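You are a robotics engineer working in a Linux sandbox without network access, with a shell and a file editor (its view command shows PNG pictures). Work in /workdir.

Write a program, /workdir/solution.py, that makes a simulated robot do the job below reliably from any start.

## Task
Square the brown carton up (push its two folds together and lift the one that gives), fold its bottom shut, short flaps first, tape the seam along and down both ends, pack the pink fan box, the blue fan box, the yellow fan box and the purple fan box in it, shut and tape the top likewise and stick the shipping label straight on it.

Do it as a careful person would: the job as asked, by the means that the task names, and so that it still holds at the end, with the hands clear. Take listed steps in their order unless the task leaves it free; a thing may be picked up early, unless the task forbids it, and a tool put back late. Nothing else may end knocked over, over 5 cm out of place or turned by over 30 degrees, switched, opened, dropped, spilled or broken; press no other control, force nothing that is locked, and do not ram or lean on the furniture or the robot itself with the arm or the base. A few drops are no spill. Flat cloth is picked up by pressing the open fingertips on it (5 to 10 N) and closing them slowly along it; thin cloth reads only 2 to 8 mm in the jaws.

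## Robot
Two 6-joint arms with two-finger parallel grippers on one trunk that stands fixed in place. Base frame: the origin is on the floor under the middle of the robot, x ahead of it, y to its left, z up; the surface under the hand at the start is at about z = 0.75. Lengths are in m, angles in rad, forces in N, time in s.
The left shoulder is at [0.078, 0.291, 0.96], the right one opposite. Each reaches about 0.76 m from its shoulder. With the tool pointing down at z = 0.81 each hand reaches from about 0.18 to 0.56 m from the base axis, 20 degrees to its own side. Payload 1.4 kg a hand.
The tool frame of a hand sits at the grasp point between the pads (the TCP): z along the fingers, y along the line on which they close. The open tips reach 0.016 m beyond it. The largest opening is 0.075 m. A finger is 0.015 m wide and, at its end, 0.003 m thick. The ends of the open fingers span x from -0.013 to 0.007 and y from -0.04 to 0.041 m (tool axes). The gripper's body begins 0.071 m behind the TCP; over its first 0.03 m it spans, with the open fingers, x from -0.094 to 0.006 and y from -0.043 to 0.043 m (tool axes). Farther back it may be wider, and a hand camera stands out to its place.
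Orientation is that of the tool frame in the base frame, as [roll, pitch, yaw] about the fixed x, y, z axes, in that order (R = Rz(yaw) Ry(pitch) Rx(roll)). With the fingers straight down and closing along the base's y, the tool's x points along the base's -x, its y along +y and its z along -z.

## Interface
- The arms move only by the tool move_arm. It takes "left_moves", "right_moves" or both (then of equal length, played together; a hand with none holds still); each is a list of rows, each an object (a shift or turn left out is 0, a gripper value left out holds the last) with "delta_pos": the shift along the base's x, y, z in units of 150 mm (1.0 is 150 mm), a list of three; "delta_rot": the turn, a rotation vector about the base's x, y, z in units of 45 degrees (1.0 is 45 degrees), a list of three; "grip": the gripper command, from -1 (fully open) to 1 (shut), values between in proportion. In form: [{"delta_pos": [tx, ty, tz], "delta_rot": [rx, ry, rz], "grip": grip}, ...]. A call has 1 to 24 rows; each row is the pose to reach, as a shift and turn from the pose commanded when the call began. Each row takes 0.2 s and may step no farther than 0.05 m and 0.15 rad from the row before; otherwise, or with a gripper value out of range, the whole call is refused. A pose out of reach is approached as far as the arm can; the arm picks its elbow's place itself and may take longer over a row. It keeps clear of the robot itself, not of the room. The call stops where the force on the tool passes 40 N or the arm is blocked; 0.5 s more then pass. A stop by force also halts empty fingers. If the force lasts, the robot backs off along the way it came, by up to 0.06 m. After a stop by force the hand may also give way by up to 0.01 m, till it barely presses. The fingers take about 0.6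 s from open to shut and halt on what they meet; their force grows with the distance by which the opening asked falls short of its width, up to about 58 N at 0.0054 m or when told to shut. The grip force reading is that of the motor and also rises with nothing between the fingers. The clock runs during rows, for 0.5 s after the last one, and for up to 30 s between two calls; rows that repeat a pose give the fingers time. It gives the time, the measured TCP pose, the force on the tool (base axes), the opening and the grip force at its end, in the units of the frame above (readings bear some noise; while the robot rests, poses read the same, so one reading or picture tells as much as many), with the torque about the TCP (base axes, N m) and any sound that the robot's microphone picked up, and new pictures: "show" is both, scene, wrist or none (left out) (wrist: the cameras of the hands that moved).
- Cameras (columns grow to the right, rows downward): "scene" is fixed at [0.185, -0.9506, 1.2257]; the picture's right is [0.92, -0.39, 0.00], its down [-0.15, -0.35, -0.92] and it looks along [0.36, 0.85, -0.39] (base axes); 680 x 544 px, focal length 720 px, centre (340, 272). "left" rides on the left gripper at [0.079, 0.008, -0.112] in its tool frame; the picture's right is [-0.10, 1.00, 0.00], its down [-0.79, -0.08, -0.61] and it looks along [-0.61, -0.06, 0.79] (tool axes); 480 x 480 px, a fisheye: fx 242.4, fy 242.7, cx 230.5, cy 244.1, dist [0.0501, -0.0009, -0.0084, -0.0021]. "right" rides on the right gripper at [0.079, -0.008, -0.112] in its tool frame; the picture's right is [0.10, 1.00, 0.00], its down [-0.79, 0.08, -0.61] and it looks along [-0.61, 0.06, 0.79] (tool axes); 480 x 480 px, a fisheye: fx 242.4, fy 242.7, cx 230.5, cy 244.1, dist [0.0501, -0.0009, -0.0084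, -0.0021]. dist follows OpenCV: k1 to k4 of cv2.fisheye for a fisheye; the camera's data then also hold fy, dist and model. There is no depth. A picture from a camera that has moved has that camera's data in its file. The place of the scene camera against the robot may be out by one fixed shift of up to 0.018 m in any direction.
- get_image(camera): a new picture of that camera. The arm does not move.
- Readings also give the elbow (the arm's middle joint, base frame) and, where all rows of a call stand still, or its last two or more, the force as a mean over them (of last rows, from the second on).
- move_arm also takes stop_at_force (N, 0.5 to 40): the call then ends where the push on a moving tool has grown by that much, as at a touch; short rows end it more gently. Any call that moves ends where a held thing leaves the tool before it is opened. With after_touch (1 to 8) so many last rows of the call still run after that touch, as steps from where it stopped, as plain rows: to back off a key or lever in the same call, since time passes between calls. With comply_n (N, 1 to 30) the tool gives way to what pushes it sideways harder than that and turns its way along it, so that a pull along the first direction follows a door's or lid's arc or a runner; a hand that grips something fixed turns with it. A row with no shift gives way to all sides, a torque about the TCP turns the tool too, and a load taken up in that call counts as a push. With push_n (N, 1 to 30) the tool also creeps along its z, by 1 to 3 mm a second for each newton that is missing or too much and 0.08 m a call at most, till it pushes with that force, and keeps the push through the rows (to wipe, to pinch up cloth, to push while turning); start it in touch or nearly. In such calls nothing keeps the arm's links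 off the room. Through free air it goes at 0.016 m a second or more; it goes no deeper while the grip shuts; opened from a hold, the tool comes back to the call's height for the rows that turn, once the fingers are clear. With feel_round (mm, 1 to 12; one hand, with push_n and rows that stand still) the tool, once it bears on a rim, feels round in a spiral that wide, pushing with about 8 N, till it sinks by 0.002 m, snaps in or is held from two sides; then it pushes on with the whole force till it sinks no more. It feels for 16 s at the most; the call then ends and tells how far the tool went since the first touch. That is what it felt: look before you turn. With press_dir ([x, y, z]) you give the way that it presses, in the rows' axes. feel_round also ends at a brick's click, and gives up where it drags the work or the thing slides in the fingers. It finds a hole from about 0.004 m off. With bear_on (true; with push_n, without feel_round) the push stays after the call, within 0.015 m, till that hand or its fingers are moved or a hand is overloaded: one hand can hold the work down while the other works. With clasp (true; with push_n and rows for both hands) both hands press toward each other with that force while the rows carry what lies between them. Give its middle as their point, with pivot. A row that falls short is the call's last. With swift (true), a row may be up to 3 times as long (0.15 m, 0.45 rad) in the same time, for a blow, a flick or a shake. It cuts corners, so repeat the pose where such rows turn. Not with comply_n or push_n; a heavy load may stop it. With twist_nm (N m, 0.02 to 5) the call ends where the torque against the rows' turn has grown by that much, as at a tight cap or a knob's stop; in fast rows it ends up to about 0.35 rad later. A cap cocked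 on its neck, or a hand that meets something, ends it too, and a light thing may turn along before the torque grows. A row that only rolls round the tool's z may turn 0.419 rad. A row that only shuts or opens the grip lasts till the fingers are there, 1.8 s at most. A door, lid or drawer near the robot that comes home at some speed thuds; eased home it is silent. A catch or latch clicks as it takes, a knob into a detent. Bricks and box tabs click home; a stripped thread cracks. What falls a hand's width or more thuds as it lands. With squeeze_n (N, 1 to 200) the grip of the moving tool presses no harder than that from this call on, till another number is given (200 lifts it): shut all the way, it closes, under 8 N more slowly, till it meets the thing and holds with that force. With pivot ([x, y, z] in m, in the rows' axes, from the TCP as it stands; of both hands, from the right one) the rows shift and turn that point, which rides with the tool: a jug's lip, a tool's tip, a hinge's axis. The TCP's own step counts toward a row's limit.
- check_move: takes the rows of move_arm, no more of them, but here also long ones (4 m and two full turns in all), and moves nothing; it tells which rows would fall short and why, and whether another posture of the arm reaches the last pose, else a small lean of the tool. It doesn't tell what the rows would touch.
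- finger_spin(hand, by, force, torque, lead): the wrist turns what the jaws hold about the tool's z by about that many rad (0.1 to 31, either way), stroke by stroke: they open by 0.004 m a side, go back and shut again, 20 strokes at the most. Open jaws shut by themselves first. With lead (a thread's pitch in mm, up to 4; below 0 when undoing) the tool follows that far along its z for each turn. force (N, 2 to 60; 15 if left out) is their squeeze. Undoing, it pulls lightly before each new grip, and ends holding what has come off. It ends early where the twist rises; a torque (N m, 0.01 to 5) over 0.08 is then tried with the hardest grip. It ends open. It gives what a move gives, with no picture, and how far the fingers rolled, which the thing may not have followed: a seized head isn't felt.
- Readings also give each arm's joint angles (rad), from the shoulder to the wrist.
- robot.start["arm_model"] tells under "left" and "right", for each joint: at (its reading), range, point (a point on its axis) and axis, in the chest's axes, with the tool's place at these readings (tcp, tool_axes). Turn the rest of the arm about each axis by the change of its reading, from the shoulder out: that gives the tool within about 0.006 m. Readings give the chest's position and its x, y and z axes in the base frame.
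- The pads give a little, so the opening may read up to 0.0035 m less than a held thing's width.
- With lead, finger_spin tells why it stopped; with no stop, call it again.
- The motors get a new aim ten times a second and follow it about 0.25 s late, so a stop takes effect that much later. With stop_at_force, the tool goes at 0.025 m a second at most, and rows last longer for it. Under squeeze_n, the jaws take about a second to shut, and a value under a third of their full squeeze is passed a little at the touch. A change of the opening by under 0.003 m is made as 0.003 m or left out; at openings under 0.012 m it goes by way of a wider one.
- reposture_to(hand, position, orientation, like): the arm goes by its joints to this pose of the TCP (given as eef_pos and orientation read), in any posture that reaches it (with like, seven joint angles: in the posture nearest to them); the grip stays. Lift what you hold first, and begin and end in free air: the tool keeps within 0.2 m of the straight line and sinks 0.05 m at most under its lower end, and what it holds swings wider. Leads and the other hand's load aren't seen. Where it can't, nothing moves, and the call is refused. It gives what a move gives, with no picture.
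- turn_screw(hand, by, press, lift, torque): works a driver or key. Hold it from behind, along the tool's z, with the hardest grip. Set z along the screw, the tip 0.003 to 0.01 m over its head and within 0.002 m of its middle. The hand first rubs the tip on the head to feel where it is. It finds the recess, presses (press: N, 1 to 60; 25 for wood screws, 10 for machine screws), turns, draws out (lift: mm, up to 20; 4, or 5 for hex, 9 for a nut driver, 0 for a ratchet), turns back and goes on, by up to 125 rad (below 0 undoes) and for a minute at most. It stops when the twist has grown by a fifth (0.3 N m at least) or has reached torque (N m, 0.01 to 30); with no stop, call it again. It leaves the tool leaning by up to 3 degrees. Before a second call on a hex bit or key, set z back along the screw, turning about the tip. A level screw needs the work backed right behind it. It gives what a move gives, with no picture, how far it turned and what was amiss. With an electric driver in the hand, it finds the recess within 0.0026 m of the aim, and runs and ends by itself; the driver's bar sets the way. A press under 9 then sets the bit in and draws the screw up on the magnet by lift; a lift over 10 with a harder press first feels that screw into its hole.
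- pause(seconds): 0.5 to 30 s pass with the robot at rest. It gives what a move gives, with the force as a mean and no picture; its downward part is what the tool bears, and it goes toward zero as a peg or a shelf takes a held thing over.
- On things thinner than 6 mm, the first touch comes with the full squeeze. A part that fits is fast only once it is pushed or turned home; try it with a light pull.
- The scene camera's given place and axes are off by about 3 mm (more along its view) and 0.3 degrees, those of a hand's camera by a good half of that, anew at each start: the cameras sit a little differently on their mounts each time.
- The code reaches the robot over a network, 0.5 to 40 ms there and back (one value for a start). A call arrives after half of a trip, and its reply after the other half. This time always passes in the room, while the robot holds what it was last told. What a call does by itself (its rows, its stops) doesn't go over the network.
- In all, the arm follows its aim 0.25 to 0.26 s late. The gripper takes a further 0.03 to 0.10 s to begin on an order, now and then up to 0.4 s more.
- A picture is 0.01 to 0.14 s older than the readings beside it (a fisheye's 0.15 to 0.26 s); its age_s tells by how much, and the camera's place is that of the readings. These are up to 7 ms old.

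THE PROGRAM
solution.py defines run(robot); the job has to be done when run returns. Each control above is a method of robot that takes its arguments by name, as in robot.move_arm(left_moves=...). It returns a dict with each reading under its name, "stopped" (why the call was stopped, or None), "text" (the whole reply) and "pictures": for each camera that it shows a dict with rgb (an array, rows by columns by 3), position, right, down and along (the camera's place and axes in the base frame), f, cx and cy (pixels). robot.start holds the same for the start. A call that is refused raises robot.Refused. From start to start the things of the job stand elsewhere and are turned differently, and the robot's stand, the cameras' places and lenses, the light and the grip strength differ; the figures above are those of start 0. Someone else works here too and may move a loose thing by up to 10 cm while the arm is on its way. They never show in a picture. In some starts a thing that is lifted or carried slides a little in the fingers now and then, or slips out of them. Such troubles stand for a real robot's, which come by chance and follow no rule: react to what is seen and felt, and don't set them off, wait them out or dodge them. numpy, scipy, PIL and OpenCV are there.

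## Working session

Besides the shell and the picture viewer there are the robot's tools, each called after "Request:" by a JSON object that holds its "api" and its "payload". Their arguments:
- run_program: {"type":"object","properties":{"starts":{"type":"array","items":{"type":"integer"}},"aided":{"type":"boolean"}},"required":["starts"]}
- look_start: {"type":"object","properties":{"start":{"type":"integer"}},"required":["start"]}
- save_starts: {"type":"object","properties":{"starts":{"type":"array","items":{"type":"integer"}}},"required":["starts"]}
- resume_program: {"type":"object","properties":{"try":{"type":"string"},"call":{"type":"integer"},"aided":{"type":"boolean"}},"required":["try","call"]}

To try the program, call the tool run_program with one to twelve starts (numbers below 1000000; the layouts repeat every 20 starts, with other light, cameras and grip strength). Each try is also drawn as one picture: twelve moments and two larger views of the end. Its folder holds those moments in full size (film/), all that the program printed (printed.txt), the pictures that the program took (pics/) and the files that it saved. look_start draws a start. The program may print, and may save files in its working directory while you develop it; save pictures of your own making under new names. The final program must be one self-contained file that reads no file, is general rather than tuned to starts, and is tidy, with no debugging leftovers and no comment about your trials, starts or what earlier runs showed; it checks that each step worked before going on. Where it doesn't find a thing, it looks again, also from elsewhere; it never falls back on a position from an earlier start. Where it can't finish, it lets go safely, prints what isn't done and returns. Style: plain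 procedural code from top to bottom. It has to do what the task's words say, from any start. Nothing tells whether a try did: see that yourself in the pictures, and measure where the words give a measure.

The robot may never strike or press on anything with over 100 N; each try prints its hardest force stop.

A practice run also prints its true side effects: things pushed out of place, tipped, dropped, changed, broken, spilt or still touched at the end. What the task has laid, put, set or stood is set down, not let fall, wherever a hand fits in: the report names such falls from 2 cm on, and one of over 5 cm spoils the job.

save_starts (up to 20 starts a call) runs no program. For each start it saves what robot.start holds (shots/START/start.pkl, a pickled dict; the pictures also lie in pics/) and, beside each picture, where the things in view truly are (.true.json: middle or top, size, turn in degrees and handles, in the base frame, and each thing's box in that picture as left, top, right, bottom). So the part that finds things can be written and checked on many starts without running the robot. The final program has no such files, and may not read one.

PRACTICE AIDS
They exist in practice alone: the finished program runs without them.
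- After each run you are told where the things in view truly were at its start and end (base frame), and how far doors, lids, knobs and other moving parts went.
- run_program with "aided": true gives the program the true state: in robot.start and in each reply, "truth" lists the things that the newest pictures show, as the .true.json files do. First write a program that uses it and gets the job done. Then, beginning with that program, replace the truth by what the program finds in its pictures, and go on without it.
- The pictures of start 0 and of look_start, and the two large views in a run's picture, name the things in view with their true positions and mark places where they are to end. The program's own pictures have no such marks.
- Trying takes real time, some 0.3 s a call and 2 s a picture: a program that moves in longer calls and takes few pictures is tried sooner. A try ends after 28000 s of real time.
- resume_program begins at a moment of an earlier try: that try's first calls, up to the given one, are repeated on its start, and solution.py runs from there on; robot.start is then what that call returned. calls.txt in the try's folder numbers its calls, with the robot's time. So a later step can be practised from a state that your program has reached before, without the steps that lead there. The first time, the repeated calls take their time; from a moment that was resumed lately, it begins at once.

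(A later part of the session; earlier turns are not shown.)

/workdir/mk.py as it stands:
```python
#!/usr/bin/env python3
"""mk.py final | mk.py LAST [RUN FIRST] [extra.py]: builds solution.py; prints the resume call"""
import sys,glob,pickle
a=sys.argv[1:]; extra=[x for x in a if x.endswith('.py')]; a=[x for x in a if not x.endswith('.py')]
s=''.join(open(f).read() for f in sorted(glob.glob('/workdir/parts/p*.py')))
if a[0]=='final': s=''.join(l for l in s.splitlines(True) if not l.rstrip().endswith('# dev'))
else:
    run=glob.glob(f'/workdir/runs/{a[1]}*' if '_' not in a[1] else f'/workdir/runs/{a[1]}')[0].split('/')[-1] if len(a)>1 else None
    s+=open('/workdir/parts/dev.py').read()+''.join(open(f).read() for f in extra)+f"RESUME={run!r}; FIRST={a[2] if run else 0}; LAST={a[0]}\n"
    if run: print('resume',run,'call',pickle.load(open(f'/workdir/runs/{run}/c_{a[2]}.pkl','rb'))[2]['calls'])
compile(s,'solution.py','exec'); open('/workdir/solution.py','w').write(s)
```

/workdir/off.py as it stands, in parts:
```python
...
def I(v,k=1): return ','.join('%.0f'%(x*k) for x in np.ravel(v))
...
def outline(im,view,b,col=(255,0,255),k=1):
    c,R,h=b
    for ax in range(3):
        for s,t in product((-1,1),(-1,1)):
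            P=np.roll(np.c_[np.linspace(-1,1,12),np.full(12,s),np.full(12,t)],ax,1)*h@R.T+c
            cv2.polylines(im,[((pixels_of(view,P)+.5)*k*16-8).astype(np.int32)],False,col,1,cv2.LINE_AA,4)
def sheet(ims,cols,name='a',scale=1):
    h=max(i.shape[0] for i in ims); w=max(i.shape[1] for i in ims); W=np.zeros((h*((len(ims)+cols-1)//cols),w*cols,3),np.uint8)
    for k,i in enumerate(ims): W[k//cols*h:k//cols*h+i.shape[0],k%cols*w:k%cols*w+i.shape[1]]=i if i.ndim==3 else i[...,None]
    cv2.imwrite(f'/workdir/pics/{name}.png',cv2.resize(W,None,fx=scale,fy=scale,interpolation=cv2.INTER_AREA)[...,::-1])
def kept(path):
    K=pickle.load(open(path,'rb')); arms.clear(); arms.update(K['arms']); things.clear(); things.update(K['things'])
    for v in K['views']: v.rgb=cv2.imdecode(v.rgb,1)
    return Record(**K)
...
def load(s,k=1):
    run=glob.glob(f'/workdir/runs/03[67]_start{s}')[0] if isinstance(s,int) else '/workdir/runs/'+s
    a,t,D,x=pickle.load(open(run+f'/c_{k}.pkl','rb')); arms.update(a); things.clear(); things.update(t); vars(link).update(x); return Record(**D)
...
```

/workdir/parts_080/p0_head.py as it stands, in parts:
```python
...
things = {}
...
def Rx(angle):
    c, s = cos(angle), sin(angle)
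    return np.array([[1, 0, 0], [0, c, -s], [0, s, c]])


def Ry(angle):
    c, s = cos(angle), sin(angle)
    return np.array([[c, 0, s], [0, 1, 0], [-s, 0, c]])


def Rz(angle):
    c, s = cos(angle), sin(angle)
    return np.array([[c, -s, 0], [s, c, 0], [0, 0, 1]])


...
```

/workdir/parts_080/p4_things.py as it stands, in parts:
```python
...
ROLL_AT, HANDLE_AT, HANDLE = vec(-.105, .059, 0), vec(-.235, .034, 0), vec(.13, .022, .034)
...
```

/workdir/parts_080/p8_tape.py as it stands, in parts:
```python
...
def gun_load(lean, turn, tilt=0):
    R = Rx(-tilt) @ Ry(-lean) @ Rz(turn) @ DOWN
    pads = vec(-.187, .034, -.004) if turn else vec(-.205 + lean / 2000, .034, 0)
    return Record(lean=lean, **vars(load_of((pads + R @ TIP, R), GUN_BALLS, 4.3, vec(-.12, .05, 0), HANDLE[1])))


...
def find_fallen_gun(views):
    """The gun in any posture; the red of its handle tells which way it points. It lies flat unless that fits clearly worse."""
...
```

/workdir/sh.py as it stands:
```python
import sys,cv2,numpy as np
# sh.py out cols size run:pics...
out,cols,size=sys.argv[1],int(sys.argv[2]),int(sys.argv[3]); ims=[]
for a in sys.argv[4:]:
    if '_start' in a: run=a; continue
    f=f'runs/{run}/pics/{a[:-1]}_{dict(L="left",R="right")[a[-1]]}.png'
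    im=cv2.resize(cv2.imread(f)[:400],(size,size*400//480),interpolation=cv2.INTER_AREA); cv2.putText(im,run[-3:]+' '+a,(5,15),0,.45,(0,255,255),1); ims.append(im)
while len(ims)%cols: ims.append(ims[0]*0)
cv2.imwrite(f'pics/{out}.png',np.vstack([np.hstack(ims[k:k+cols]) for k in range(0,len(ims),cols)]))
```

Request:
{"api": "run_program", "payload": {"starts": [239], "aided": true}}

```text
start 239: the program ran to its end; ended at 412 s after 198 calls; force stops 0; side effects: none; picture: runs/081_start239/film.png
truly, at the start (base frame, m): brown carton middle [0.325, -0.095, 0.752], turned -90.0 degrees; pink fan box middle [0.282, 0.074, 0.77], turned 167.0 degrees; brown carton inside top [0.28, -0.095, 0.838], turned -90.0 degrees; blue fan box middle [0.254, 0.203, 0.77], turned 163.0 degrees; yellow fan box middle [0.529, -0.123, 0.77], turned 62.0 degrees; purple fan box middle [0.445, 0.185, 0.77], turned 3.0 degrees; shipping label middle [0.58, -0.38, 0.825], turned -90.0 degrees; brown carton back wall middle [0.325, -0.265, 0.762], turned to 178.0 degrees (shut 90.0, open 0.0); brown carton back top flap middle [0.419, -0.265, 0.762], turned to 0.0 degrees (shut 90.0, open 0.0); brown carton right wall middle [0.325, -0.3, 0.755], turned to 2.0 degrees (shut 90.0, open 0.0); brown carton back bottom flap middle [0.231, -0.265, 0.762], turned to 0.0 degrees (shut 90.0, open 0.0); brown carton right top flap middle [0.415, -0.3, 0.755], turned to -0.0 degrees (shut 90.0, open 0.0); brown carton front top flap middle [0.419, -0.095, 0.752], turned to 0.0 degrees (shut 90.0, open 0.0); brown carton left wall middle [0.325, -0.06, 0.759], turned to 2.0 degrees (shut 90.0, open 0.0); brown carton left top flap middle [0.415, -0.06, 0.759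], turned to 0.0 degrees (shut 90.0, open 0.0); brown carton right bottom flap middle [0.235, -0.3, 0.755], turned to -0.0 degrees (shut 90.0, open 0.0)
truly, at the end (base frame, m): brown carton middle [0.339, -0.098, 0.752], turned -84.0 degrees; pink fan box middle [0.445, 0.107, 0.77], turned -178.0 degrees; blue fan box middle [0.254, 0.203, 0.77], turned 163.0 degrees; yellow fan box middle [0.548, 0.004, 0.77], turned 90.0 degrees; purple fan box middle [0.445, 0.185, 0.77], turned 3.0 degrees; shipping label middle [0.58, -0.38, 0.825], turned -90.0 degrees; brown carton back top flap middle [0.435, -0.113, 0.924], turned to -1.0 degrees (shut 90.0, open 0.0); brown carton back wall middle [0.342, -0.122, 0.924], turned to 98.1 degrees (shut 90.0, open 0.0); brown carton right top flap middle [0.442, -0.222, 0.837], turned to -0.1 degrees (shut 90.0, open 0.0); brown carton right wall middle [0.353, -0.231, 0.838], turned to 81.9 degrees (shut 90.0, open 0.0); brown carton back bottom flap middle [0.248, -0.131, 0.923], turned to 0.4 degrees (shut 90.0, open 0.0); brown carton right bottom flap middle [0.263, -0.24, 0.837], turned to -0.1 degrees (shut 90.0, open 0.0); brown carton left bottom flap middle [0.239, 0.002, 0.838], turned to 0.3 degrees (shut 90.0, open 0.0); brown carton left wall middle [0.328, 0.011, 0.838], turned to 81.9 degrees (shut 90.0, open 0.0); brown carton left top flap middle [0.418, 0.019, 0.838], turned to 1.2 degrees (shut 90.0, open 0.0); brown carton front top flap middle [0.433, -0.089, 0.752], turned to 0.1 degrees (shut 90.0, open 0.0)
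truly, parts that move: brown carton back wall turns from 90 (shut) to 0 (open) degrees: 178 at the start, 45 to 178 on the way, 98.1 at the end; brown carton back top flap turns from 90 (shut) to 0 (open) degrees: 0 at the start, -1 to 0.5 on the way, -1 at the end; brown carton right wall turns from 90 (shut) to 0 (open) degrees: 2 at the start, 2 to 135 on the way, 81.9 at the end; brown carton back bottom flap turns from 90 (shut) to 0 (open) degrees: 0 at the start, 0 to 0.5 on the way, 0.4 at the end; brown carton right top flap turns from 90 (shut) to 0 (open) degrees: -0 at the start, -0.1 to -0 on the way, -0.1 at the end; brown carton front top flap turns from 90 (shut) to 0 (open) degrees: 0 at the start, 0 to 0.1 on the way, 0.1 at the end; brown carton left wall turns from 90 (shut) to 0 (open) degrees: 2 at the start, 2 to 135 on the way, 81.9 at the end; brown carton left top flap turns from 90 (shut) to 0 (open) degrees: 0 at the start, 0 to 3.3 on the way, 1.2 at the end
```

```bash
cd /workdir; sed -n '/== 2/,$p' runs/081_start239/dev.txt | cut -c1-150; for r in runs/07[0-5]_start*; do n=$(sed -n '/== 2/,/== 3/p' $r/dev.txt 2>/dev/null | grep -c hover); [ $n -gt 0 ] && echo -n "${r#runs/}:$n "; done
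```

```text
#86 == 2 square_up t=198
#90 hover -3,0,1 0.92
#92 touch 4,3 0 0 11 C 325,-180,757 y0/1 up90   F -2,4,8 -2,-1,7
#94 miss 12 417 C 326,-177,757 y1/1 up90   F -1,2,2 -0,-2,-1
#96 miss 8 419 C 328,-177,757 y2/1 up90   F -0,5,4 0,-3,0
#97 2 5 416 0,-0,1 2,2,1 C 329,-176,758 y2/1 up90   F 2,4,4 -0,-4,-0
#98 3 10 416 -1,-0,0 1,2,0 C 328,-176,758 y2/0 up90   F -1,10,2 0,-10,-1
#99 32 12 416 -2,1,-0 15,-16,-2 C 334,-170,796 y4/-10 up90   F -2,15,6 1,-14,1
#100 32 15 415 -1,1,1 14,-15,-1 C 334,-170,796 y4/-10 up90   F 0,15,7 0,-14,2
#101 32 18 416 -2,1,-0 14,-15,-1 C 334,-170,796 y4/-10 up90   F -2,18,4 -0,-15,2
#102 32 21 416 -1,1,0 14,-16,-1 C 334,-170,796 y4/-10 up90   F 2,16,1 1,-16,3
#103 32 0 415 -0,1,1 7,-15,-1 C 332,-170,796 y4/-10 up90   F 1,-0,3 -2,-2,0
#112 fallen 267,-562,11 268,-563,13 5,28,62 6982,6670
#114 fallen 266,-557,9 268,-560,10 3,-1,87 14376,14537
#116 fallen 267,-556,8 268,-559,10 1,-1,89 16682,16854
#117 again pink 1 0.71 -1,0,1
#118 again blue 1 0.95 1,1,-0
#119 again yellow 1 0.72 3,2,-178
#120 again purple 1 0.85 -1,1,0
#120 work 40,-16,38 31,71,37,72,22
#127 hover -1,4,0 0.91
#129 touch 6,4 0.015 0 12 C 333,-176,757 y2/1 up90   F -1,2,7 -2,-2,7
#131 miss 17 419 C 334,-174,757 y3/1 up90   F -1,2,0 0,-4,1
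#133 miss 20 418 C 336,-174,757 y3/1 up90   F -2,4,4 0,-3,-0
#135 miss -16 419 C 335,-174,757 y3/1 up90   F -0,3,1 -0,-3,-0
#137 miss 14 418 C 336,-173,757 y4/1 up90   F -0,3,0 -0,-2,0
#138 2 5 418 0,-0,1 1,-0,3 C 336,-173,758 y4/0 up90   F -1,9,8 1,-6,-1
#139 3 10 416 -0,-1,0 -3,1,1 C 335,-173,759 y4/0 up90   F -1,11,4 -1,-8,-0
#140 32 12 416 -0,-0,0 6,-19,-3 C 338,-168,796 y5/-10 up90   F -1,14,7 0,-15,2
#141 32 15 416 -1,-0,-0 8,-19,-0 C 339,-168,796 y5/-10 up90   F -3,18,7 0,-17,2
#142 32 18 415 -0,-1,0 7,-18,-1 C 339,-168,796 y5/-10 up90   F -1,18,7 0,-16,3
#143 32 21 416 -1,-1,0 7,-19,-1 C 339,-168,796 y5/-10 up90   F -2,18,6 1,-16,2
#144 32 0 417 2,0,1 8,-20,-0 C 340,-168,797 y5/-11 up90   F 1,1,4 -0,-2,1
#153 fallen 269,-562,10 268,-561,10 1,0,89 6423,6534
#155 fallen 268,-561,10 268,-562,11 1,-0,89 13790,14017
#157 fallen 267,-558,10 268,-559,10 1,-1,88 20435,20653
#158 again pink 1 0.64 -0,-2,-1
#159 again blue 1 0.83 -1,0,0
#160 again yellow 1 0.89 -0,-7,2
#161 again purple 1 0.79 2,-3,-1
#161 work 40,-16,38 30,65,31,66,25
#169 hover -2,5,0 0.92
#171 touch 4,2 0.015 0 8 C 337,-162,757 y5/1 up90   F -2,3,9 -1,-1,4
#173 miss 23 419 C 338,-165,757 y5/1 up90   F -2,5,4 1,-3,1
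#175 miss 18 418 C 338,-166,757 y5/1 up90   F -2,3,0 0,-2,-0
#177 miss 0 417 C 340,-165,757 y6/1 up90   F -0,4,3 -1,-2,1
#178 2 5 416 -1,0,-0 -1,1,3 C 340,-165,758 y6/0 up90   F -1,5,1 -0,-5,-0
#179 3 10 416 -0,0,-0 -1,1,0 C 340,-164,758 y5/1 up90   F -0,9,0 1,-11,-1
#180 32 12 401 -1,1,-1 4,-0,4 C 340,-152,800 y6/1 up90  lw32 F -0,14,3 1,-12,4
#181 45 6 390 0,1,1 8,-13,3 C 342,-144,810 y7/1 up90  lw42 F -0,7,7 -1,-9,3
#182 60 2 371 -1,2,-0 14,-21,9 C 344,-128,824 y8/1 up90  lw56 F -1,3,4 -1,-8,7
#183 75 1 338 0,2,0 14,-9,16 C 342,-104,836 y9/0 up90  lw74 F -1,3,4 -2,-5,8
#184 92 0 291 -0,1,1 10,4,19 C 338,-75,840 y9/0 up90  lw95 F 0,-0,2 -0,-2,6
#188 over C 334,-25,814 y6/-1 up90  lw135 F 0,-0,-0 -0,-2,5
#189 back C 339,-99,839 y6/0 up90  lw89 F 1,-1,-0 -1,0,8
#198 seen 340,-111,838 y5 s82 0,0,0,0 0.99 C 340,-110,838 y6/0 up90  lw82 F -0,0,-1 -1,0,-0
#198 END t=412
072_start160:1 072_start161:3 072_start162:1 072_start163:1 072_start164:1 072_start167:1 072_start169:1 072_start171:1 072_start174:1 072_start176:1 073_start183:1 073_start185:1 073_start186:1 073_start188:1 073_start190:1 073_start191:3 073_start192:1 073_start193:1 073_start195:1 073_start197:1 073_start198:1 073_start199:1 074_start200:1 074_start201:3 074_start202:1 074_start204:1 074_start207:1 074_start209:1 074_start210:1 074_start211:4 074_start213:1 074_start214:1 074_start216:1 074_start218:1 075_start220:1 075_start221:3 075_start222:1 075_start223:1 075_start224:1 075_start225:1 075_start226:1 075_start227:1 075_start228:1 075_start229:1 075_start230:1 075_start231:6 
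```

```bash
cd /workdir; cp final_080.py solution.py; rm -f pics/a.png; ls -d runs/*start147 runs/*start169; for r in runs/*start147 runs/*start169; do echo $r; grep -n -i "STOP\|thud\|TROUBLE" $r/dev.txt | head -4 | cut -c1-140; ls $r | grep "^k" | tail -8 | tr '\n' ' '; done; grep -n -B1 -A14 "^def gun_at\|^def gun_bodies\|^def gun_lying" parts/p4*.py | cut -d- -f2- | head -50; grep -n "^ROLL\|^HANDLE\|^AROUND\|^TIP" parts/p*.py; sed -n '/^def grasp_option/,/^def make_room/p' parts/p4*.py | head -150; sed -n '/^def load_of/,/^def /p;/^def holding/,/^def /p' parts/p[0-4]*.py
```

```text
runs/069_start147
runs/072_start169
runs/069_start147
107:#264 TROUBLE failed to tape the left end of the carton seal:1860 check_tape:1842
161:#373 TROUBLE failed to tape the left end of the carton seal:1860 check_tape:1842
209:#459 STOP stopped in row 20 (right hand): the held thing left the tool; the commanded pose is now the measured one
210:#460 heard thud
k0436_inhand.pkl k0462_gun.pkl k0464_gun.pkl k0472_carton.pkl k0475_taped.pkl k0477_taped.pkl k0479_taped.pkl k0495_carton.pkl runs/072_start169
84:#225 STOP stopped in row 23 (right hand): the held thing left the tool; the commanded pose is now the measured one
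89:#235 TROUBLE there is no room to move the gun seal:1879 take_gun:1761 ready_gun:1740 parking_spot:1727
118:#294 TROUBLE there is no room to move the gun seal:1879 take_gun:1761 ready_gun:1740 parking_spot:1727
146:#350 TROUBLE there is no room to move the gun seal:1879 take_gun:1761 ready_gun:1740 parking_spot:1727
k0350_carton.pkl k0366_carton.pkl k0367_pink.pkl k0368_blue.pkl k0369_yellow.pkl k0370_purple.pkl k0371_gun.pkl k0373_gun.pkl 
33:def gun_at(at, R):
    """The gun's origin is the middle of its roller; its x runs from the handle to there, its y toward the roll."""
    parts = ((ROLL_AT, [.1, .1, .058]), ([-.03, .01, 0], [.085, .05, .058]), (HANDLE_AT, HANDLE))
    return Record(at=at, R=R, place=vec(*(at + R @ HANDLE_AT)[:2], heading(R[:, 0])),
                  blocks=[block(at + R @ centre, R, size) for centre, size in parts])


40:def gun_lying(x, y, angle):
    """The gun on its side, with the middle of its handle at x, y."""
    return gun_at(vec(x, y, GUN_HEIGHT) - Rz(angle) @ HANDLE_AT, Rz(angle))


45:def gun_bodies(gun):
    tail = block(gun.at + gun.R @ [-.055, -.004, 0], gun.R @ Rz(-10), [.11, .003, .048])
    return [solid(gun.blocks[2]), solid(tail), drum(gun.at + gun.R @ ROLL_AT, gun.R, ROLL, .05)]


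def label_at(x, y, angle):
    """The label on its feeder; its x points away from the end that hangs over."""
    at, R = vec(x, y, TABLE + FEEDER[2]), Rz(angle)
    return Record(at=at, R=R, place=vec(x, y, angle),
                  blocks=[block(at + R @ [.027, 0, -FEEDER[2] / 2], R, FEEDER), block(at, R, LABEL)])


def flat_at(x, y, angle):
    angle = wrapped(angle, 180)
    return Record(at=vec(x, y, TABLE), place=vec(x, y, angle), R=Rz(angle),
parts/p1_arm.py:5:TIP = vec(-.001, 0, .016)
parts/p4_things.py:13:ROLL_AT, HANDLE_AT, HANDLE = vec(-.105, .059, 0), vec(-.235, .034, 0), vec(.13, .022, .034)
parts/p4_things.py:14:ROLL = .053
parts/p4_things.py:17:AROUND_BOX, AROUND_HANDLE = .072, .05
parts/p8_tape.py:5:ROLLER = .0125
def grasp_option(hand, load, spots, blocks, opening):
    """Gripping a thing, or letting it go, at each of these spots."""
    poses = [holding(load, spot.at + height * UP, spot.R) for spot in spots for height in (.07, 0)]
    return option(hand, poses, blocks, opening, grip=load, spots=spots)


def fetch(name, choice, goal):
    """Picks a thing up and takes the hand to a goal. That fails where the thing has been moved, or slips."""
    before, hand, load = things[name], choice.hand, choice.grip
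    travel(hand, choice.poses[0], opening=choice.opening)
    settle(hand)
    thing = find_again(name, hand)
    if name in BOXES:
        thing = box_at(*thing.at[:2], before.place[2] + wrapped(thing.place[2] - before.place[2], 180))
    above = holding(load, thing.at + .07 * UP, thing.R)
    if stride(above, arms[hand].goal, .02) > 1:
        return False
    move(**{hand: above})
    move(.008, **{hand: holding(load, thing.at, thing.R)})
    settle(hand)
    say('pick', name, I(pose(hand)[0] - arms[hand].goal[0], 1000), I(felt(hand)), I(choice.room, 1000))  # dev
    if behind(hand) < .007:
        set_jaws(squeeze=25 if name in BOXES else 200, **{hand: 0})
    if not holds(hand, load):
        set_jaws(**{hand: choice.opening})
        move(.02, **{hand: above})
        return False
    arms[hand].load, arms[hand].taken = load, Record(name=name, spot=thing, grip=load, opening=choice.opening)
    del things[name]
    move(.012, **{hand: above})
    return bring(hand, goal)


def bring(hand, goal):
    if arms[hand].load:
        travel(hand, goal, step=.025)
        settle(hand)
    return still_holds(hand)


def still_holds(hand):
    """Tells whether a hand has kept what it took, and if not, finds where that has fallen."""
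    if arms[hand].load:
        return True
    (p, R), name, grasp = pose(hand), arms[hand].taken.name, arms[hand].taken.grip.grasp
    things[name], arms[hand].taken = (box_at if name in BOXES else gun_lying)(*p[:2], heading(R @ grasp[1][0])), None
    move(.02, **{hand: (vec(*p[:2], max(p[2], TABLE + .08)), R)})
    if name in BOXES:
        find_again(name, hand)
    else:
        recover_gun()
    return False


def release(hand, spot, opening):
    things[arms[hand].taken.name] = spot
    arms[hand].load = arms[hand].taken = None
    set_jaws(**{hand: opening})


def set_down(hand, spot):
    """Lowers a thing that hangs over a spot on the table, and lets it go."""
    taken = arms[hand].taken
    move(.008, **{hand: holding(taken.grip, spot.at - .003 * UP, spot.R)})
    say('down', taken.name, I(spot.place * [1000, 1000, 1]), I(pose(hand)[0] - arms[hand].goal[0], 1000), I(felt(hand)))  # dev
    if still_holds(hand):
        arms[hand].load = None
        move(**{hand: pose(hand)})
        release(hand, spot, taken.opening)
        move(.02, **{hand: holding(taken.grip, spot.at + .07 * UP, spot.R)})
        find_again(taken.name, hand)


def put_back(hand):
    """Sets what a hand holds down where it was picked up."""
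    taken = arms[hand].taken
    if bring(hand, holding(taken.grip, taken.spot.at + .07 * UP, taken.spot.R)):
        set_down(hand, taken.spot)


def strokes(hand, line, leans, blocks, **details):
    """Ways to bring the shut fingertips down, sweep them along a line of points and lift them off."""
    for turn, lean, twist in product((0, -45, 45), leans, (0, -60, 60, -105, 105)):
        R = Rz(heading(line[0] - SHOULDER[hand]) + turn) @ Ry(-lean) @ Rz(twist) @ DOWN
        yield option(hand, [(p, R) for p in (line[0] + .04 * UP, *line, line[-1] + .04 * UP)], blocks, **details)


def gap_of(some, others):
    """The gap between two sets of blocks."""
    return min(gap_to_blocks(np.pad(np.vstack([solid(shape) for shape in a]), [(0, 0), (0, 1)]), b)
               for a, b in ((some, others), (others, some)))


def room_for(thing, blocks):
    """The gap between a thing on the table and these blocks or the table's edges."""
    table, (x, y, _) = things['table'], thing.blocks[0][0]
    edge = min(x - table.near - .04, table.left - .025 - y)
    return min(edge, gap_of(thing.blocks, blocks)) if edge > 0 else edge


def opened():
    return hasattr(things.get('carton'), 'plates')


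def reserved():
    """The room that the work on the carton takes and, while it lies flat, that of the hands at its folds."""
    carton, (x, y, yaw) = things['carton'], link.work
    zones = [block([x, y, TABLE], Rz(yaw + turn), [.23, .32, .2]) for turn in (0, 20)]
    if not opened():
        zones.append(block(carton.at, carton.R, [.07, FLAT[1] + .12, .2]))
    return zones


def relocate(name, choice):
    if fetch(name, choice, choice.poses[2]):
        set_down(choice.hand, choice.spots[1])
def load_of(grasp, balls, weight, centre, width):
    """A thing as the hand bears it, from the hand's pose in the thing's own axes."""
    p, R = grasp
    return Record(grasp=grasp, balls=np.c_[(balls[:, :3] - p) @ R, balls[:, 3]], weight=weight, centre=(centre - p) @ R,
                  point=-p @ R, width=width)


def holding(load, at, R):
def holding(load, at, R):
    """The pose of a hand whose load has this pose."""
    return at + R @ load.grasp[0], R @ load.grasp[1]


def grasp_option(hand, load, spots, blocks, opening):
```

```bash
cd /workdir; rm -f pics/a.png; ls runs/072_start169 | grep "k02[23]"; sed -n '/^def newest_view/,/^def /p' parts/p2*.py; cat > e7.py <<'E'
from off import *
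ims=[]
for run,k,f in (('069_start147',7,'k0464_gun.pkl'),('072_start169',7,'k0373_gun.pkl')):
    load(run,k); K=kept(f'runs/{run}/{f}')
    things['gun']=g=find_fallen_gun(K.views)
    print(run,g.blocks[0][0],g.place,things['table'].left, K.T.get('red tape gun'))
    for v in K.views[-2:]:
        im=v.rgb.copy()
        for b in g.blocks: outline(im,v,b)
        ims.append(im[:400])
sheet(ims,4)
E
python3 e7.py
```

```text
k0229_gun.pkl
k0231_gun.pkl
k0233_gun.pkl
k0235_gun.pkl
def newest_view(hand):
    """The picture that a hand's camera has just taken, with all that is needed to place it."""
    picture = link.reply['pictures'][hand]
    q, terms = read_joints(hand)
    p, R, _ = hand_at(hand, q)
    view = Record(hand=hand, rgb=picture['rgb'], q=q, terms=terms, lens=R.T @ (picture['position'] - p),
                  tilt=R.T @ np.column_stack([picture['right'], picture['down'], picture['along']]),
                  focal=vec(picture['f'], picture['fy']), centre=vec(picture['cx'], picture['cy']),
                  dist=np.r_[picture['dist'][::-1], 1], opening=jaws(hand),
                  balls=np.vstack([shape_now(h)[0] for h in HANDS]))
    place_view(view)
    return view


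def place_view(view):
fallen 517,-871,98 418,-804,66 14,-67,18 4788,5637
069_start147 [ 0.466 -0.681  0.808] [ 0.418 -0.804 65.609] 0.3150000000000007 {'name': 'red tape gun', 'centre': [0.412, -0.129, 1.311], 'size': [0.307, 0.125, 0.058], 'yaw': -49.0, 'tilt': 115, 'foot_top_z': [1.154, 1.467], 'handles': [[0.37, -0.066, 1.368]], 'call': 458}
fallen 727,-552,118 719,-545,121 13,-31,56 3952,4705
072_start169 [ 0.635 -0.444  0.8  ] [  0.719  -0.545 120.56 ] 0.3100000000000007 {'name': 'red tape gun', 'centre': [0.665, -0.473, 0.802], 'size': [0.307, 0.125, 0.058], 'yaw': 122.0, 'tilt': 50, 'foot_top_z': [0.694, 0.909], 'handles': [[0.724, -0.546, 0.786]], 'call': 373}
```

View /workdir/pics/a.png

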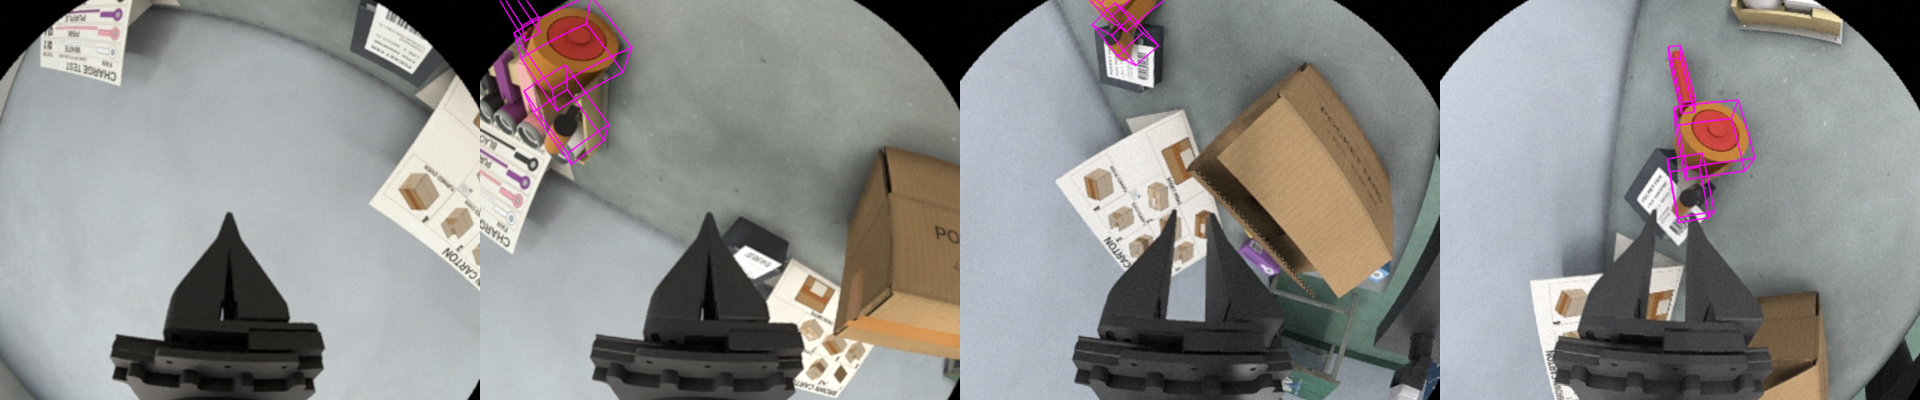

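```bash
cd /workdir; cat > e7.py <<'E'
from off import *
for run in sorted(glob.glob('runs/075_start*')):
    L=pickle.load(open(run+'/log.pkl','rb')); out=[]; cur=[]
    for r in L:
        if r['step']=='seal' and .015<r['right_gripper_width']<.026 and r['right_gripper_force']>20:
            p=np.array(r['right_eef_pos']); o=np.degrees(r['right_orientation']); R=Rz(o[2])@Ry(o[1])@Rx(o[0]); g=gun_load(20,180).grasp
            G=R@g[1].T; cur.append((p+G@(ROLL_AT-g[0]),G,r['t']))
        elif cur: out.append(cur); cur=[]
    if cur: out.append(cur)
    for c in out: print(run[-3:],'max z %.2f'%max(x[0][2] for x in c),'|',' '.join('%s/%d/%d'%(I(x[0]-[0,0,.75],100),np.degrees(np.arccos(x[1][2,2])),x[2]-c[0][2]) for x in c[1:7]))
E
python3 e7.py; sed -n '/^def route/,/^def rest/p' parts/p1*.py | head -90; grep -n "^def " parts/p1*.py | tr '\n' ' '
```

```text
def route(hand, goal, blocks, opening):
    """A clear way to a pose as rows of joint angles, found by growing two random trees toward each other."""
    ends = np.array([joints_for(hand, *end[:2])[0] for end in (arms[hand].goal, goal)])
    neighbour = room_taken(OTHER[hand])

    def gaps(q):
        balls = arm_shape(hand, q, opening, arms[hand].load or BETWEEN_FINGERS)
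        wrist_out = np.sin(q[:, 1:4].cumsum(1) - [0, FORE_BEND, 0]) @ [UPPER, FORE, WRIST]
        return np.min([gap_to_blocks(balls, blocks + [TABLE_TOP]), gap_between(balls, neighbour) - .015,
                       gap_to_robot(balls) + .008, wrist_out - .07], axis=0)

    def line(a, b):
        return np.linspace(a, b, int(np.linalg.norm((b - a) * SWEEP) / .015) + 2)

    def clear(a, b):
        q = line(a, b)
        away = np.linalg.norm((q[:, None] - ends) * SWEEP, axis=2)
        return (gaps(q) > np.minimum(room, (at_ends + .15 * away).min(1) - .004)).all()

    at_ends, room = gaps(ends), .02
    if clear(*ends):
        return line(*ends)
    chance = np.random.default_rng(0)
    trees, found = [[[ends[0]]], [[ends[1]]]], []
    for n in range(2000):
        room = room if found else np.interp(n, [300, 1500], [.02, .004])
        mine, theirs = trees[n % 2], trees[1 - n % 2]
        way = mine[int(len(mine) * chance.random() ** 2)]
        q = way[-1] + (ends[1 - n % 2] - way[-1]) * chance.random() / 2
        q = q + chance.normal(0, chance.choice([.02, .05, .09]), 6) / SWEEP
        q = np.clip(q, LOW + [0, 0, .5, .08, .15, .08], HIGH - [0, 0, .1, .08, .15, .08])
        if clear(way[-1], q):
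            mine.append(way + [q])
            for rest in sorted(theirs, key=lambda other: np.linalg.norm((other[-1] - q) * SWEEP))[:3]:
                if clear(q, rest[-1]):
                    found.append((mine[-1] + rest[::-1])[::1 - 2 * (n % 2)])
        if len(found) > 12:
            break
    if not found:
        raise Stuck('there is no clear way for the %s hand' % hand)
    best = min(found, key=lambda way: np.linalg.norm(np.diff(way, axis=0) * SWEEP, axis=1).sum())
    return np.vstack([best[:1]] + [line(a, b)[1:] for a, b in zip(best, best[1:])])


def travel(hand, goal, opening=None, step=.04, blocks=None):
    """Takes a hand through free air to a pose, around all that is known to stand about. It halts if its load slips."""
    load = arms[hand].load
    for _ in attempts('move the %s arm' % hand, 4):
        q = route(hand, goal, obstacles() if blocks is None else blocks, max(jaws(hand), opening or 0))
        fine = [(*hand_at(hand, a + (b - a) * s)[:2], NONE) for a, b in zip(q, q[1:]) for s in (0, .33, .67)]
        fine.append((*goal[:2], NONE))
        rows = [blend(arms[hand].goal, fine[0], share) for share in (.2, .4, .6, .8) if arms[hand].goal[2].any()] + fine[:1]
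        for now, then in zip(fine[1:], fine[2:]):
            if stride(rows[-1], then, step) > .95:
                rows.append(now)
        if send({hand: rows + fine[-1:]}, None if opening is None else {hand: opening}):
            if load or behind(hand) < .02:
                return
            recover([hand], [hand])
        if arms[hand].load is not load:
            return


def take_places(*choices):
    """Takes hands to their first poses, one after the other. Where the second stands in the way, it goes aside first."""
    if len(choices) > 1 and gap_between(choices[0].balls[0], shape_now(choices[1].hand)[0]) < APART + .02:
        rest(choices[1].hand)
    for choice in choices:
        travel(choice.hand, choice.poses[0], opening=max(choice.opening, .002))


def option(hand, poses, blocks, opening=0., load=None, **details):
    """One way of using a hand: its poses, its balls in them, and the room (m) that they leave it."""
    q, room = joints_for(hand, np.array([p[0] for p in poses]), np.array([p[1] for p in poses]))
    choice = Record(hand=hand, poses=poses, opening=opening, room=(room.min() - .04) / 8, balls=None, bonus=0)
    vars(choice).update(details)
    if choice.room > 0:
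        choice.balls = balls = arm_shape(hand, q, opening, load)
        choice.room = min(choice.room, gap_to_blocks(balls, blocks).min(), gap_to_blocks(balls[:, -30:], [TABLE_TOP]).min())
    if choice.room > 0:
        wrist = gap_to_blocks(balls[:, -17:-16], blocks + [TABLE_TOP]).min() - .015
        choice.room = min(choice.room, wrist, gap_to_robot(balls).min())
    return choice


def merit(choice):
    return min(choice.room, .03) + choice.bonus


def ranked(choices):
29:def joints_for(hand, p, R): 47:def hand_at(hand, q): 62:def own_weight(q): 71:def error_terms(torque): 76:def arm_shape(hand, q, opening, load=None): 103:def gap_to_blocks(balls, blocks): 112:def gap_between(a, b): 118:def gap_to_robot(balls): 127:def reading(hand): 132:def strained(hand): 141:def read_joints(hand): 147:def corrected(hand, q, terms): 155:def pose(hand): 159:def felt(hand): 163:def jaws(hand): 167:def holds(hand, load): 171:def shape_now(hand): 175:def resync(hand): 184:def connect(robot): 192:def aim(hand, p, R, force): 208:def commanded_shape(hand, p, R, force=NONE): 214:def presses(hand): 218:def room_taken(hand): 225:def press(hand, p, R, force): 232:def recover(halted, moved): 242:def send(goals, grip=None, show=None, **options): 278:def blend(a, b, share): 282:def stride(a, b, step): 287:def move(step=.03, hold=0, grip=None, show=None, squeeze=None, **ways): 311:def set_jaws(squeeze=None, **openings): 315:def wait(seconds): 319:def settle(*hands): 331:def behind(hand, goal=None): 335:def route(hand, goal, blocks, opening): 379:def travel(hand, goal, opening=None, step=.04, blocks=None): 398:def take_places(*choices): 406:def option(hand, poses, blocks, opening=0., load=None, **details): 420:def merit(choice): 424:def ranked(choices): 428:def pairings(lefts, rights, most=40):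 439:def best_of(choices, what): Traceback (most recent call last):
  File "/workdir/e7.py", line 5, in <module>
    if r['step']=='seal' and .015<r['right_gripper_width']<.026 and r['right_gripper_force']>20:
                                  ~^^^^^^^^^^^^^^^^^^^^^^^
KeyError: 'right_gripper_width'
```

```bash
cd /workdir; sed -i "s/\.015<r\['right_gripper_width'\]/.015<r.get('right_gripper_width',0)/" e7.py; python3 e7.py | cut -c1-150; grep -c "left the tool" runs/07[2-5]_start*/dev.txt | grep -v ":0" | tr '\n' ' '
```

```text
220 max z 1.09 | 33,-59,13/3/1 43,-48,24/67/7 51,-32,33/91/11 51,-32,34/92/11 51,-32,34/92/12 51,-32,34/92/13
221 max z 1.14 | 31,-52,11/1/1 39,-45,24/69/7 47,-34,33/91/10 47,-34,34/91/11 47,-34,34/91/12 46,-33,26/91/14
221 max z 1.30 | 32,-52,12/1/1 39,-49,17/75/7 47,-35,25/91/10 47,-35,25/91/11 47,-35,25/91/12 47,-35,25/91/12
222 max z 1.10 | 31,-51,11/1/1 39,-48,21/74/7 46,-35,32/89/10 46,-35,33/89/11 46,-35,33/89/12 46,-35,33/89/12
222 max z 1.29 | 31,-51,11/1/1 38,-48,16/73/7 47,-35,24/89/10 47,-35,24/89/11 47,-35,24/89/12 47,-35,24/89/12
223 max z 1.38 | 31,-48,10/5/1 42,-39,16/57/7 56,-18,33/97/11 56,-18,33/97/12 56,-18,34/97/13 56,-18,34/97/13
223 max z 1.18 | 32,-48,10/5/1 45,-39,17/68/7 56,-18,25/97/11 56,-18,25/97/12 56,-18,25/97/13 56,-18,25/97/14
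224 max z 1.09 | 36,-48,12/2/1 43,-54,21/77/7 55,-30,33/91/12 55,-31,34/91/13 55,-30,34/91/13 55,-30,33/91/14
224 max z 1.01 | 36,-48,12/2/1 41,-53,17/72/7 56,-32,25/91/11 56,-32,25/91/12 55,-32,25/91/13 55,-32,25/91/14
225 max z 0.98 | 35,-59,12/4/1 44,-47,23/62/7
226 max z 1.11 | 32,-53,11/3/1 36,-48,15/47/7 53,-34,34/91/12 53,-33,34/92/13 53,-33,35/92/14 53,-33,35/92/14
226 max z 0.78 | 
226 max z 1.27 | 32,-54,10/7/1 41,-48,12/61/7 55,-34,26/97/11 55,-34,26/97/11 55,-34,26/97/12 55,-34,26/97/13
227 max z 1.15 | 31,-51,11/0/1 33,-46,15/43/7 50,-34,33/90/12 50,-34,33/89/13 50,-34,33/90/14 50,-34,33/90/14
227 max z 1.01 | 31,-51,11/5/1 35,-46,10/49/7 53,-33,24/96/12 53,-32,24/96/12 53,-32,24/96/13 52,-31,17/96/16
228 max z 1.12 | 31,-46,12/1/1 33,-42,15/44/7 50,-27,32/88/12 50,-27,33/88/13 50,-27,33/88/14 50,-27,33/88/15
228 max z 1.10 | 30,-46,11/5/1 38,-55,18/73/7 53,-30,32/94/12 53,-30,33/94/12 53,-30,32/94/13 53,-30,32/94/14
228 max z 1.10 | 30,-46,11/5/1 34,-44,14/47/7 52,-34,32/93/12 53,-34,32/93/13 52,-34,33/93/13 52,-34,32/93/14
229 max z 1.15 | 32,-51,11/1/1 34,-46,15/45/7 52,-34,33/90/12 52,-34,33/90/13 52,-33,33/90/14 51,-33,33/90/14
229 max z 1.25 | 32,-51,11/4/1 36,-46,11/52/7 54,-33,25/96/11 54,-33,25/96/12 54,-34,25/96/13 54,-33,25/96/14
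230 max z 1.28 | 33,-46,12/5/1 37,-49,17/61/7 49,-33,31/86/11 49,-33,31/86/12 49,-33,32/86/12 49,-33,31/86/13
230 max z 0.79 | 
230 max z 1.23 | 33,-48,11/7/1 43,-52,18/78/7 52,-33,23/93/10 52,-33,23/93/11 52,-32,23/93/12 52,-32,23/93/12
231 max z 1.26 | 31,-44,10/9/1 39,-53,21/82/7 52,-34,35/99/11 52,-33,35/99/12 52,-33,35/99/13 52,-32,28/103/15
231 max z 1.27 | 33,-45,10/9/1 40,-50,15/81/7 54,-34,27/99/11 54,-33,27/99/12 54,-34,27/99/12 54,-34,27/99/13
runs/072_start169/dev.txt:1 runs/072_start171/dev.txt:1 runs/073_start183/dev.txt:2 runs/073_start185/dev.txt:2 runs/073_start193/dev.txt:2 runs/073_start198/dev.txt:1 runs/073_start199/dev.txt:2 runs/074_start200/dev.txt:1 runs/074_start201/dev.txt:3 runs/074_start211/dev.txt:1 runs/074_start216/dev.txt:1 runs/075_start225/dev.txt:1 runs/075_start226/dev.txt:2 runs/075_start229/dev.txt:1 runs/075_start230/dev.txt:3 
```

```bash
cd /workdir; sed -i "s/for x in c\[1:7\]/for x in c[-12:-2]/" e7.py; python3 e7.py | cut -c1-220
```

```text
220 max z 1.09 | 31,-4,26/91/60 27,1,24/89/64 27,1,24/89/66 25,-5,33/89/69 32,-33,23/64/77 32,-56,12/11/82 33,-59,13/3/84 33,-59,13/3/84 33,-59,13/3/85 33,-59,13/3/86
221 max z 1.14 | 27,-4,27/90/57 28,-5,27/90/58 24,1,26/90/62 24,1,26/90/64 22,-5,35/90/67 34,-34,39/87/74 31,-46,15/42/80 31,-52,12/1/84 31,-52,12/1/85 31,-52,12/1/85
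221 max z 1.30 | 29,-5,18/90/60 25,1,17/90/64 25,1,17/90/66 22,-5,26/90/69 39,-4,55/128/76 54,-10,46/88/81 49,-42,19/40/86 31,-52,12/1/89 31,-52,12/1/90 32,-52,12/1/91
222 max z 1.10 | 27,-5,26/89/59 28,-7,26/89/60 24,-1,25/89/64 24,-1,25/89/66 22,-7,34/90/69 32,-33,35/64/77 36,-53,13/49/82 31,-51,12/0/87 31,-51,11/1/88 31,-51,11/1/88
222 max z 1.29 | 28,-5,18/89/59 29,-6,18/89/60 25,-0,17/89/64 25,-0,17/89/66 23,-7,26/89/68 40,-5,54/127/75 54,-11,45/86/81 48,-43,18/38/86 31,-51,12/0/89 31,-51,12/0/90
223 max z 1.38 | 25,10,26/94/65 25,10,26/94/67 25,3,35/96/70 38,-8,63/140/77 57,-19,40/84/82 40,-47,14/25/87 31,-48,11/6/89 31,-48,11/6/90 31,-48,11/6/91 31,-48,11/6/91
223 max z 1.18 | 27,6,17/94/58 28,5,18/95/60 29,4,18/96/61 24,8,17/94/65 24,8,17/94/67 24,1,26/96/70 49,-15,43/126/77 56,-20,35/82/82 36,-47,12/16/87 32,-48,11/6/89
224 max z 1.09 | 28,-3,25/89/58 29,-4,25/88/59 30,-5,26/89/61 31,-6,26/89/62 26,-1,25/89/66 26,-1,25/89/69 25,-8,34/89/71 30,-31,26/79/79 41,-42,14/42/84 36,-48,12/2/87
224 max z 1.01 | 31,-4,17/88/59 32,-5,18/88/61 33,-6,18/89/62 29,-1,16/89/66 29,-1,16/89/69 27,-7,26/89/71 31,-33,19/80/78 40,-42,12/34/84 37,-47,13/2/86 36,-47,12/2/87
225 max z 0.98 | 35,-59,5/3/0
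226 max z 1.11 | 31,-6,28/93/61 26,-0,26/92/65 26,-0,26/92/67 25,-7,36/92/69 33,-33,22/52/77 32,-48,14/27/82 32,-53,12/4/85 32,-53,11/4/86 32,-53,11/3/86 32,-53,11/3/87
226 max z 0.78 | 
226 max z 1.27 | 32,-5,19/97/60 33,-6,20/98/61 28,-1,18/96/65 28,-1,18/96/67 26,-8,27/97/70 44,-10,52/132/77 58,-30,33/75/82 32,-55,11/8/88 32,-55,11/8/88 32,-55,11/8/89
227 max z 1.15 | 29,-4,26/88/58 30,-6,27/88/60 30,-6,27/89/61 26,-1,26/89/65 26,-1,26/89/67 24,-7,35/89/69 33,-37,40/86/77 30,-45,15/41/82 31,-51,12/0/86 31,-51,12/0/87
227 max z 1.01 | 30,-6,18/94/60 26,-1,17/93/64 26,-1,17/93/66 24,-8,26/94/69 32,-41,23/32/76 34,-54,13/57/81 31,-51,11/8/87 30,-51,11/6/88 31,-51,11/6/88 31,-51,11/6/89
228 max z 1.12 | 47,-26,28/87/36 47,-25,28/87/38 47,-25,28/87/39 45,-23,28/88/42 45,-24,28/88/43 44,-25,37/88/46 44,-25,37/88/51 36,-34,24/41/56 30,-46,12/1/60 30,-46,12/1/61
228 max z 1.10 | 50,-28,28/93/37 47,-24,27/93/40 47,-24,27/93/41 46,-26,35/93/44 46,-26,35/93/49 40,-43,24/43/54 31,-46,11/5/58 30,-46,11/5/59 30,-46,11/5/59 30,-46,11/5/60
228 max z 1.10 | 49,-29,27/93/38 48,-27,27/92/41 47,-27,27/91/42 46,-28,35/92/45 46,-28,35/92/50 39,-44,22/40/56 30,-46,11/5/59 30,-46,11/5/59 30,-46,11/5/60 30,-46,11/5/61
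229 max z 1.15 | 30,-5,27/88/60 31,-6,27/89/62 27,-0,26/89/66 27,-0,26/89/68 25,-7,35/89/71 33,-39,40/86/78 44,-43,13/64/83 31,-51,12/1/88 31,-51,12/1/89 31,-51,12/1/90
229 max z 1.25 | 31,-5,18/93/60 32,-6,18/94/61 28,-1,17/92/65 28,-1,17/92/67 26,-8,26/94/70 44,-10,50/131/77 56,-29,31/73/82 31,-52,11/5/88 31,-52,11/5/88 31,-52,11/5/89
230 max z 1.28 | 29,-4,25/86/57 30,-6,25/86/58 31,-7,25/86/60 27,-1,25/86/63 27,-1,25/86/66 25,-7,34/86/68 46,-5,53/125/76 55,-26,30/58/81 33,-46,12/4/86 33,-46,12/4/87
230 max z 0.79 | 
230 max z 1.23 | 30,-5,16/88/55 31,-7,16/89/57 32,-8,16/90/58 28,-2,16/89/62 28,-2,16/89/64 26,-8,25/91/67 42,-8,48/126/74 55,-26,29/67/79 33,-48,12/6/84 33,-48,11/6/85
231 max z 1.26 | 29,-4,28/104/59 25,0,27/99/64 25,0,27/99/66 23,-6,36/102/68 43,-39,51/127/76 43,-45,15/67/81 31,-44,10/14/85 31,-44,10/14/85 32,-44,10/14/86 32,-44,10/14/87
231 max z 1.27 | 26,0,18/100/64 26,0,18/100/66 24,-6,28/103/69 40,-9,52/141/76 40,-9,52/141/77 50,-33,30/97/83 33,-45,10/15/88 33,-45,10/14/89 33,-45,10/14/90 33,-45,10/14/91
```

```bash
cd /workdir; rm -f pics/a.png; ./mk.py final; cmp solution.py final_080.py && echo same; python3 sh.py a 6 300 080_start236 387R 406R 424R 448L 454R 460R 462R 468L 470L 474R 476R 480L 483L 488R 494R 496R 499R 518R; for s in 234 235 237 238 240 241 242 243; do echo -n "$s: "; ls runs/080_start$s/pics | grep png | sort -n | sed 's/.png//;s/_left/L/;s/_right/R/' | tail -n +22 | sed 's/[0-9]*//' | tr -d '\n'; echo; done
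```

```text
same
234: RRLRLRLRRRLRLRLRLRRRRRRRRLRLRLRRLRLRLRLRLRLRLRLRLRLRLLRRLLRRLLLLLLLLRRLLRRLRLRRRRRRRRLRLRLRRRRRLLLLLLR
235: LLLRLRLRRRRRRRLRLRLRLRRRRRRRRLRLRLRLRLRLRLRLRLRLRLRLLRRLLRRLLLLLLRRLLRRLRLRRRRRRRRRLRLRLRRRRRLLLLLLR
237: RRLRLRLRRRLRLRLRLRRRRRRRRLRLRLRRLRLRLRLRLRLRLRLRLLLLRRLLRRLLRRRRLLRRLRLRRRRRRRRLRLRLRRRRRLLLLLLR
238: LRLRLRRRLRLRLRLRLRLRRRRRRRRLRLRLRLRLRLRLRLRLRLRLRLRLRLLRRLLRRLLRRLLRRLRLRRRRRRRRLRLRLRRRRRLLLLLLR
240: LLLRLRLRRRLRLRLRLRLRLRRRRRRRRLRLRLRRLRLRLRLRLRLRLRLRLLRRLLRRRRRLLLLRRLLRRLRLRRRRRRRRLRLRLRRRRRLLLLLLR
241: RRLRLRLRLRLRLRLRLRLRRRRRRRRLRLRLRLRLRLRLRLRLRLRLRLRLRLRLRRRRRRRLLRRRRRRLLRRLRLRRRRRRRRLRLRLRRRLLLLLLR
242: LLLRLRLRRRLRLRLRLRLRLRRRRRRRRLRLRLRLRLRLRLRLRLRLRLRLRLRLRLRLLRRLLRRLLRRLLLLRRLRLRRRRRRRRLRLRLRRRRRLLLLLLR
243: LLRRLRLRLRRRLRLRLRLRLRLRRRRRRRRLRLRLRRLRLRLRLRLRLRLLRRLLRRLLRRLLRRLRLRRRRRRRRLRLRLRRRRRRRLLLLLLR
```

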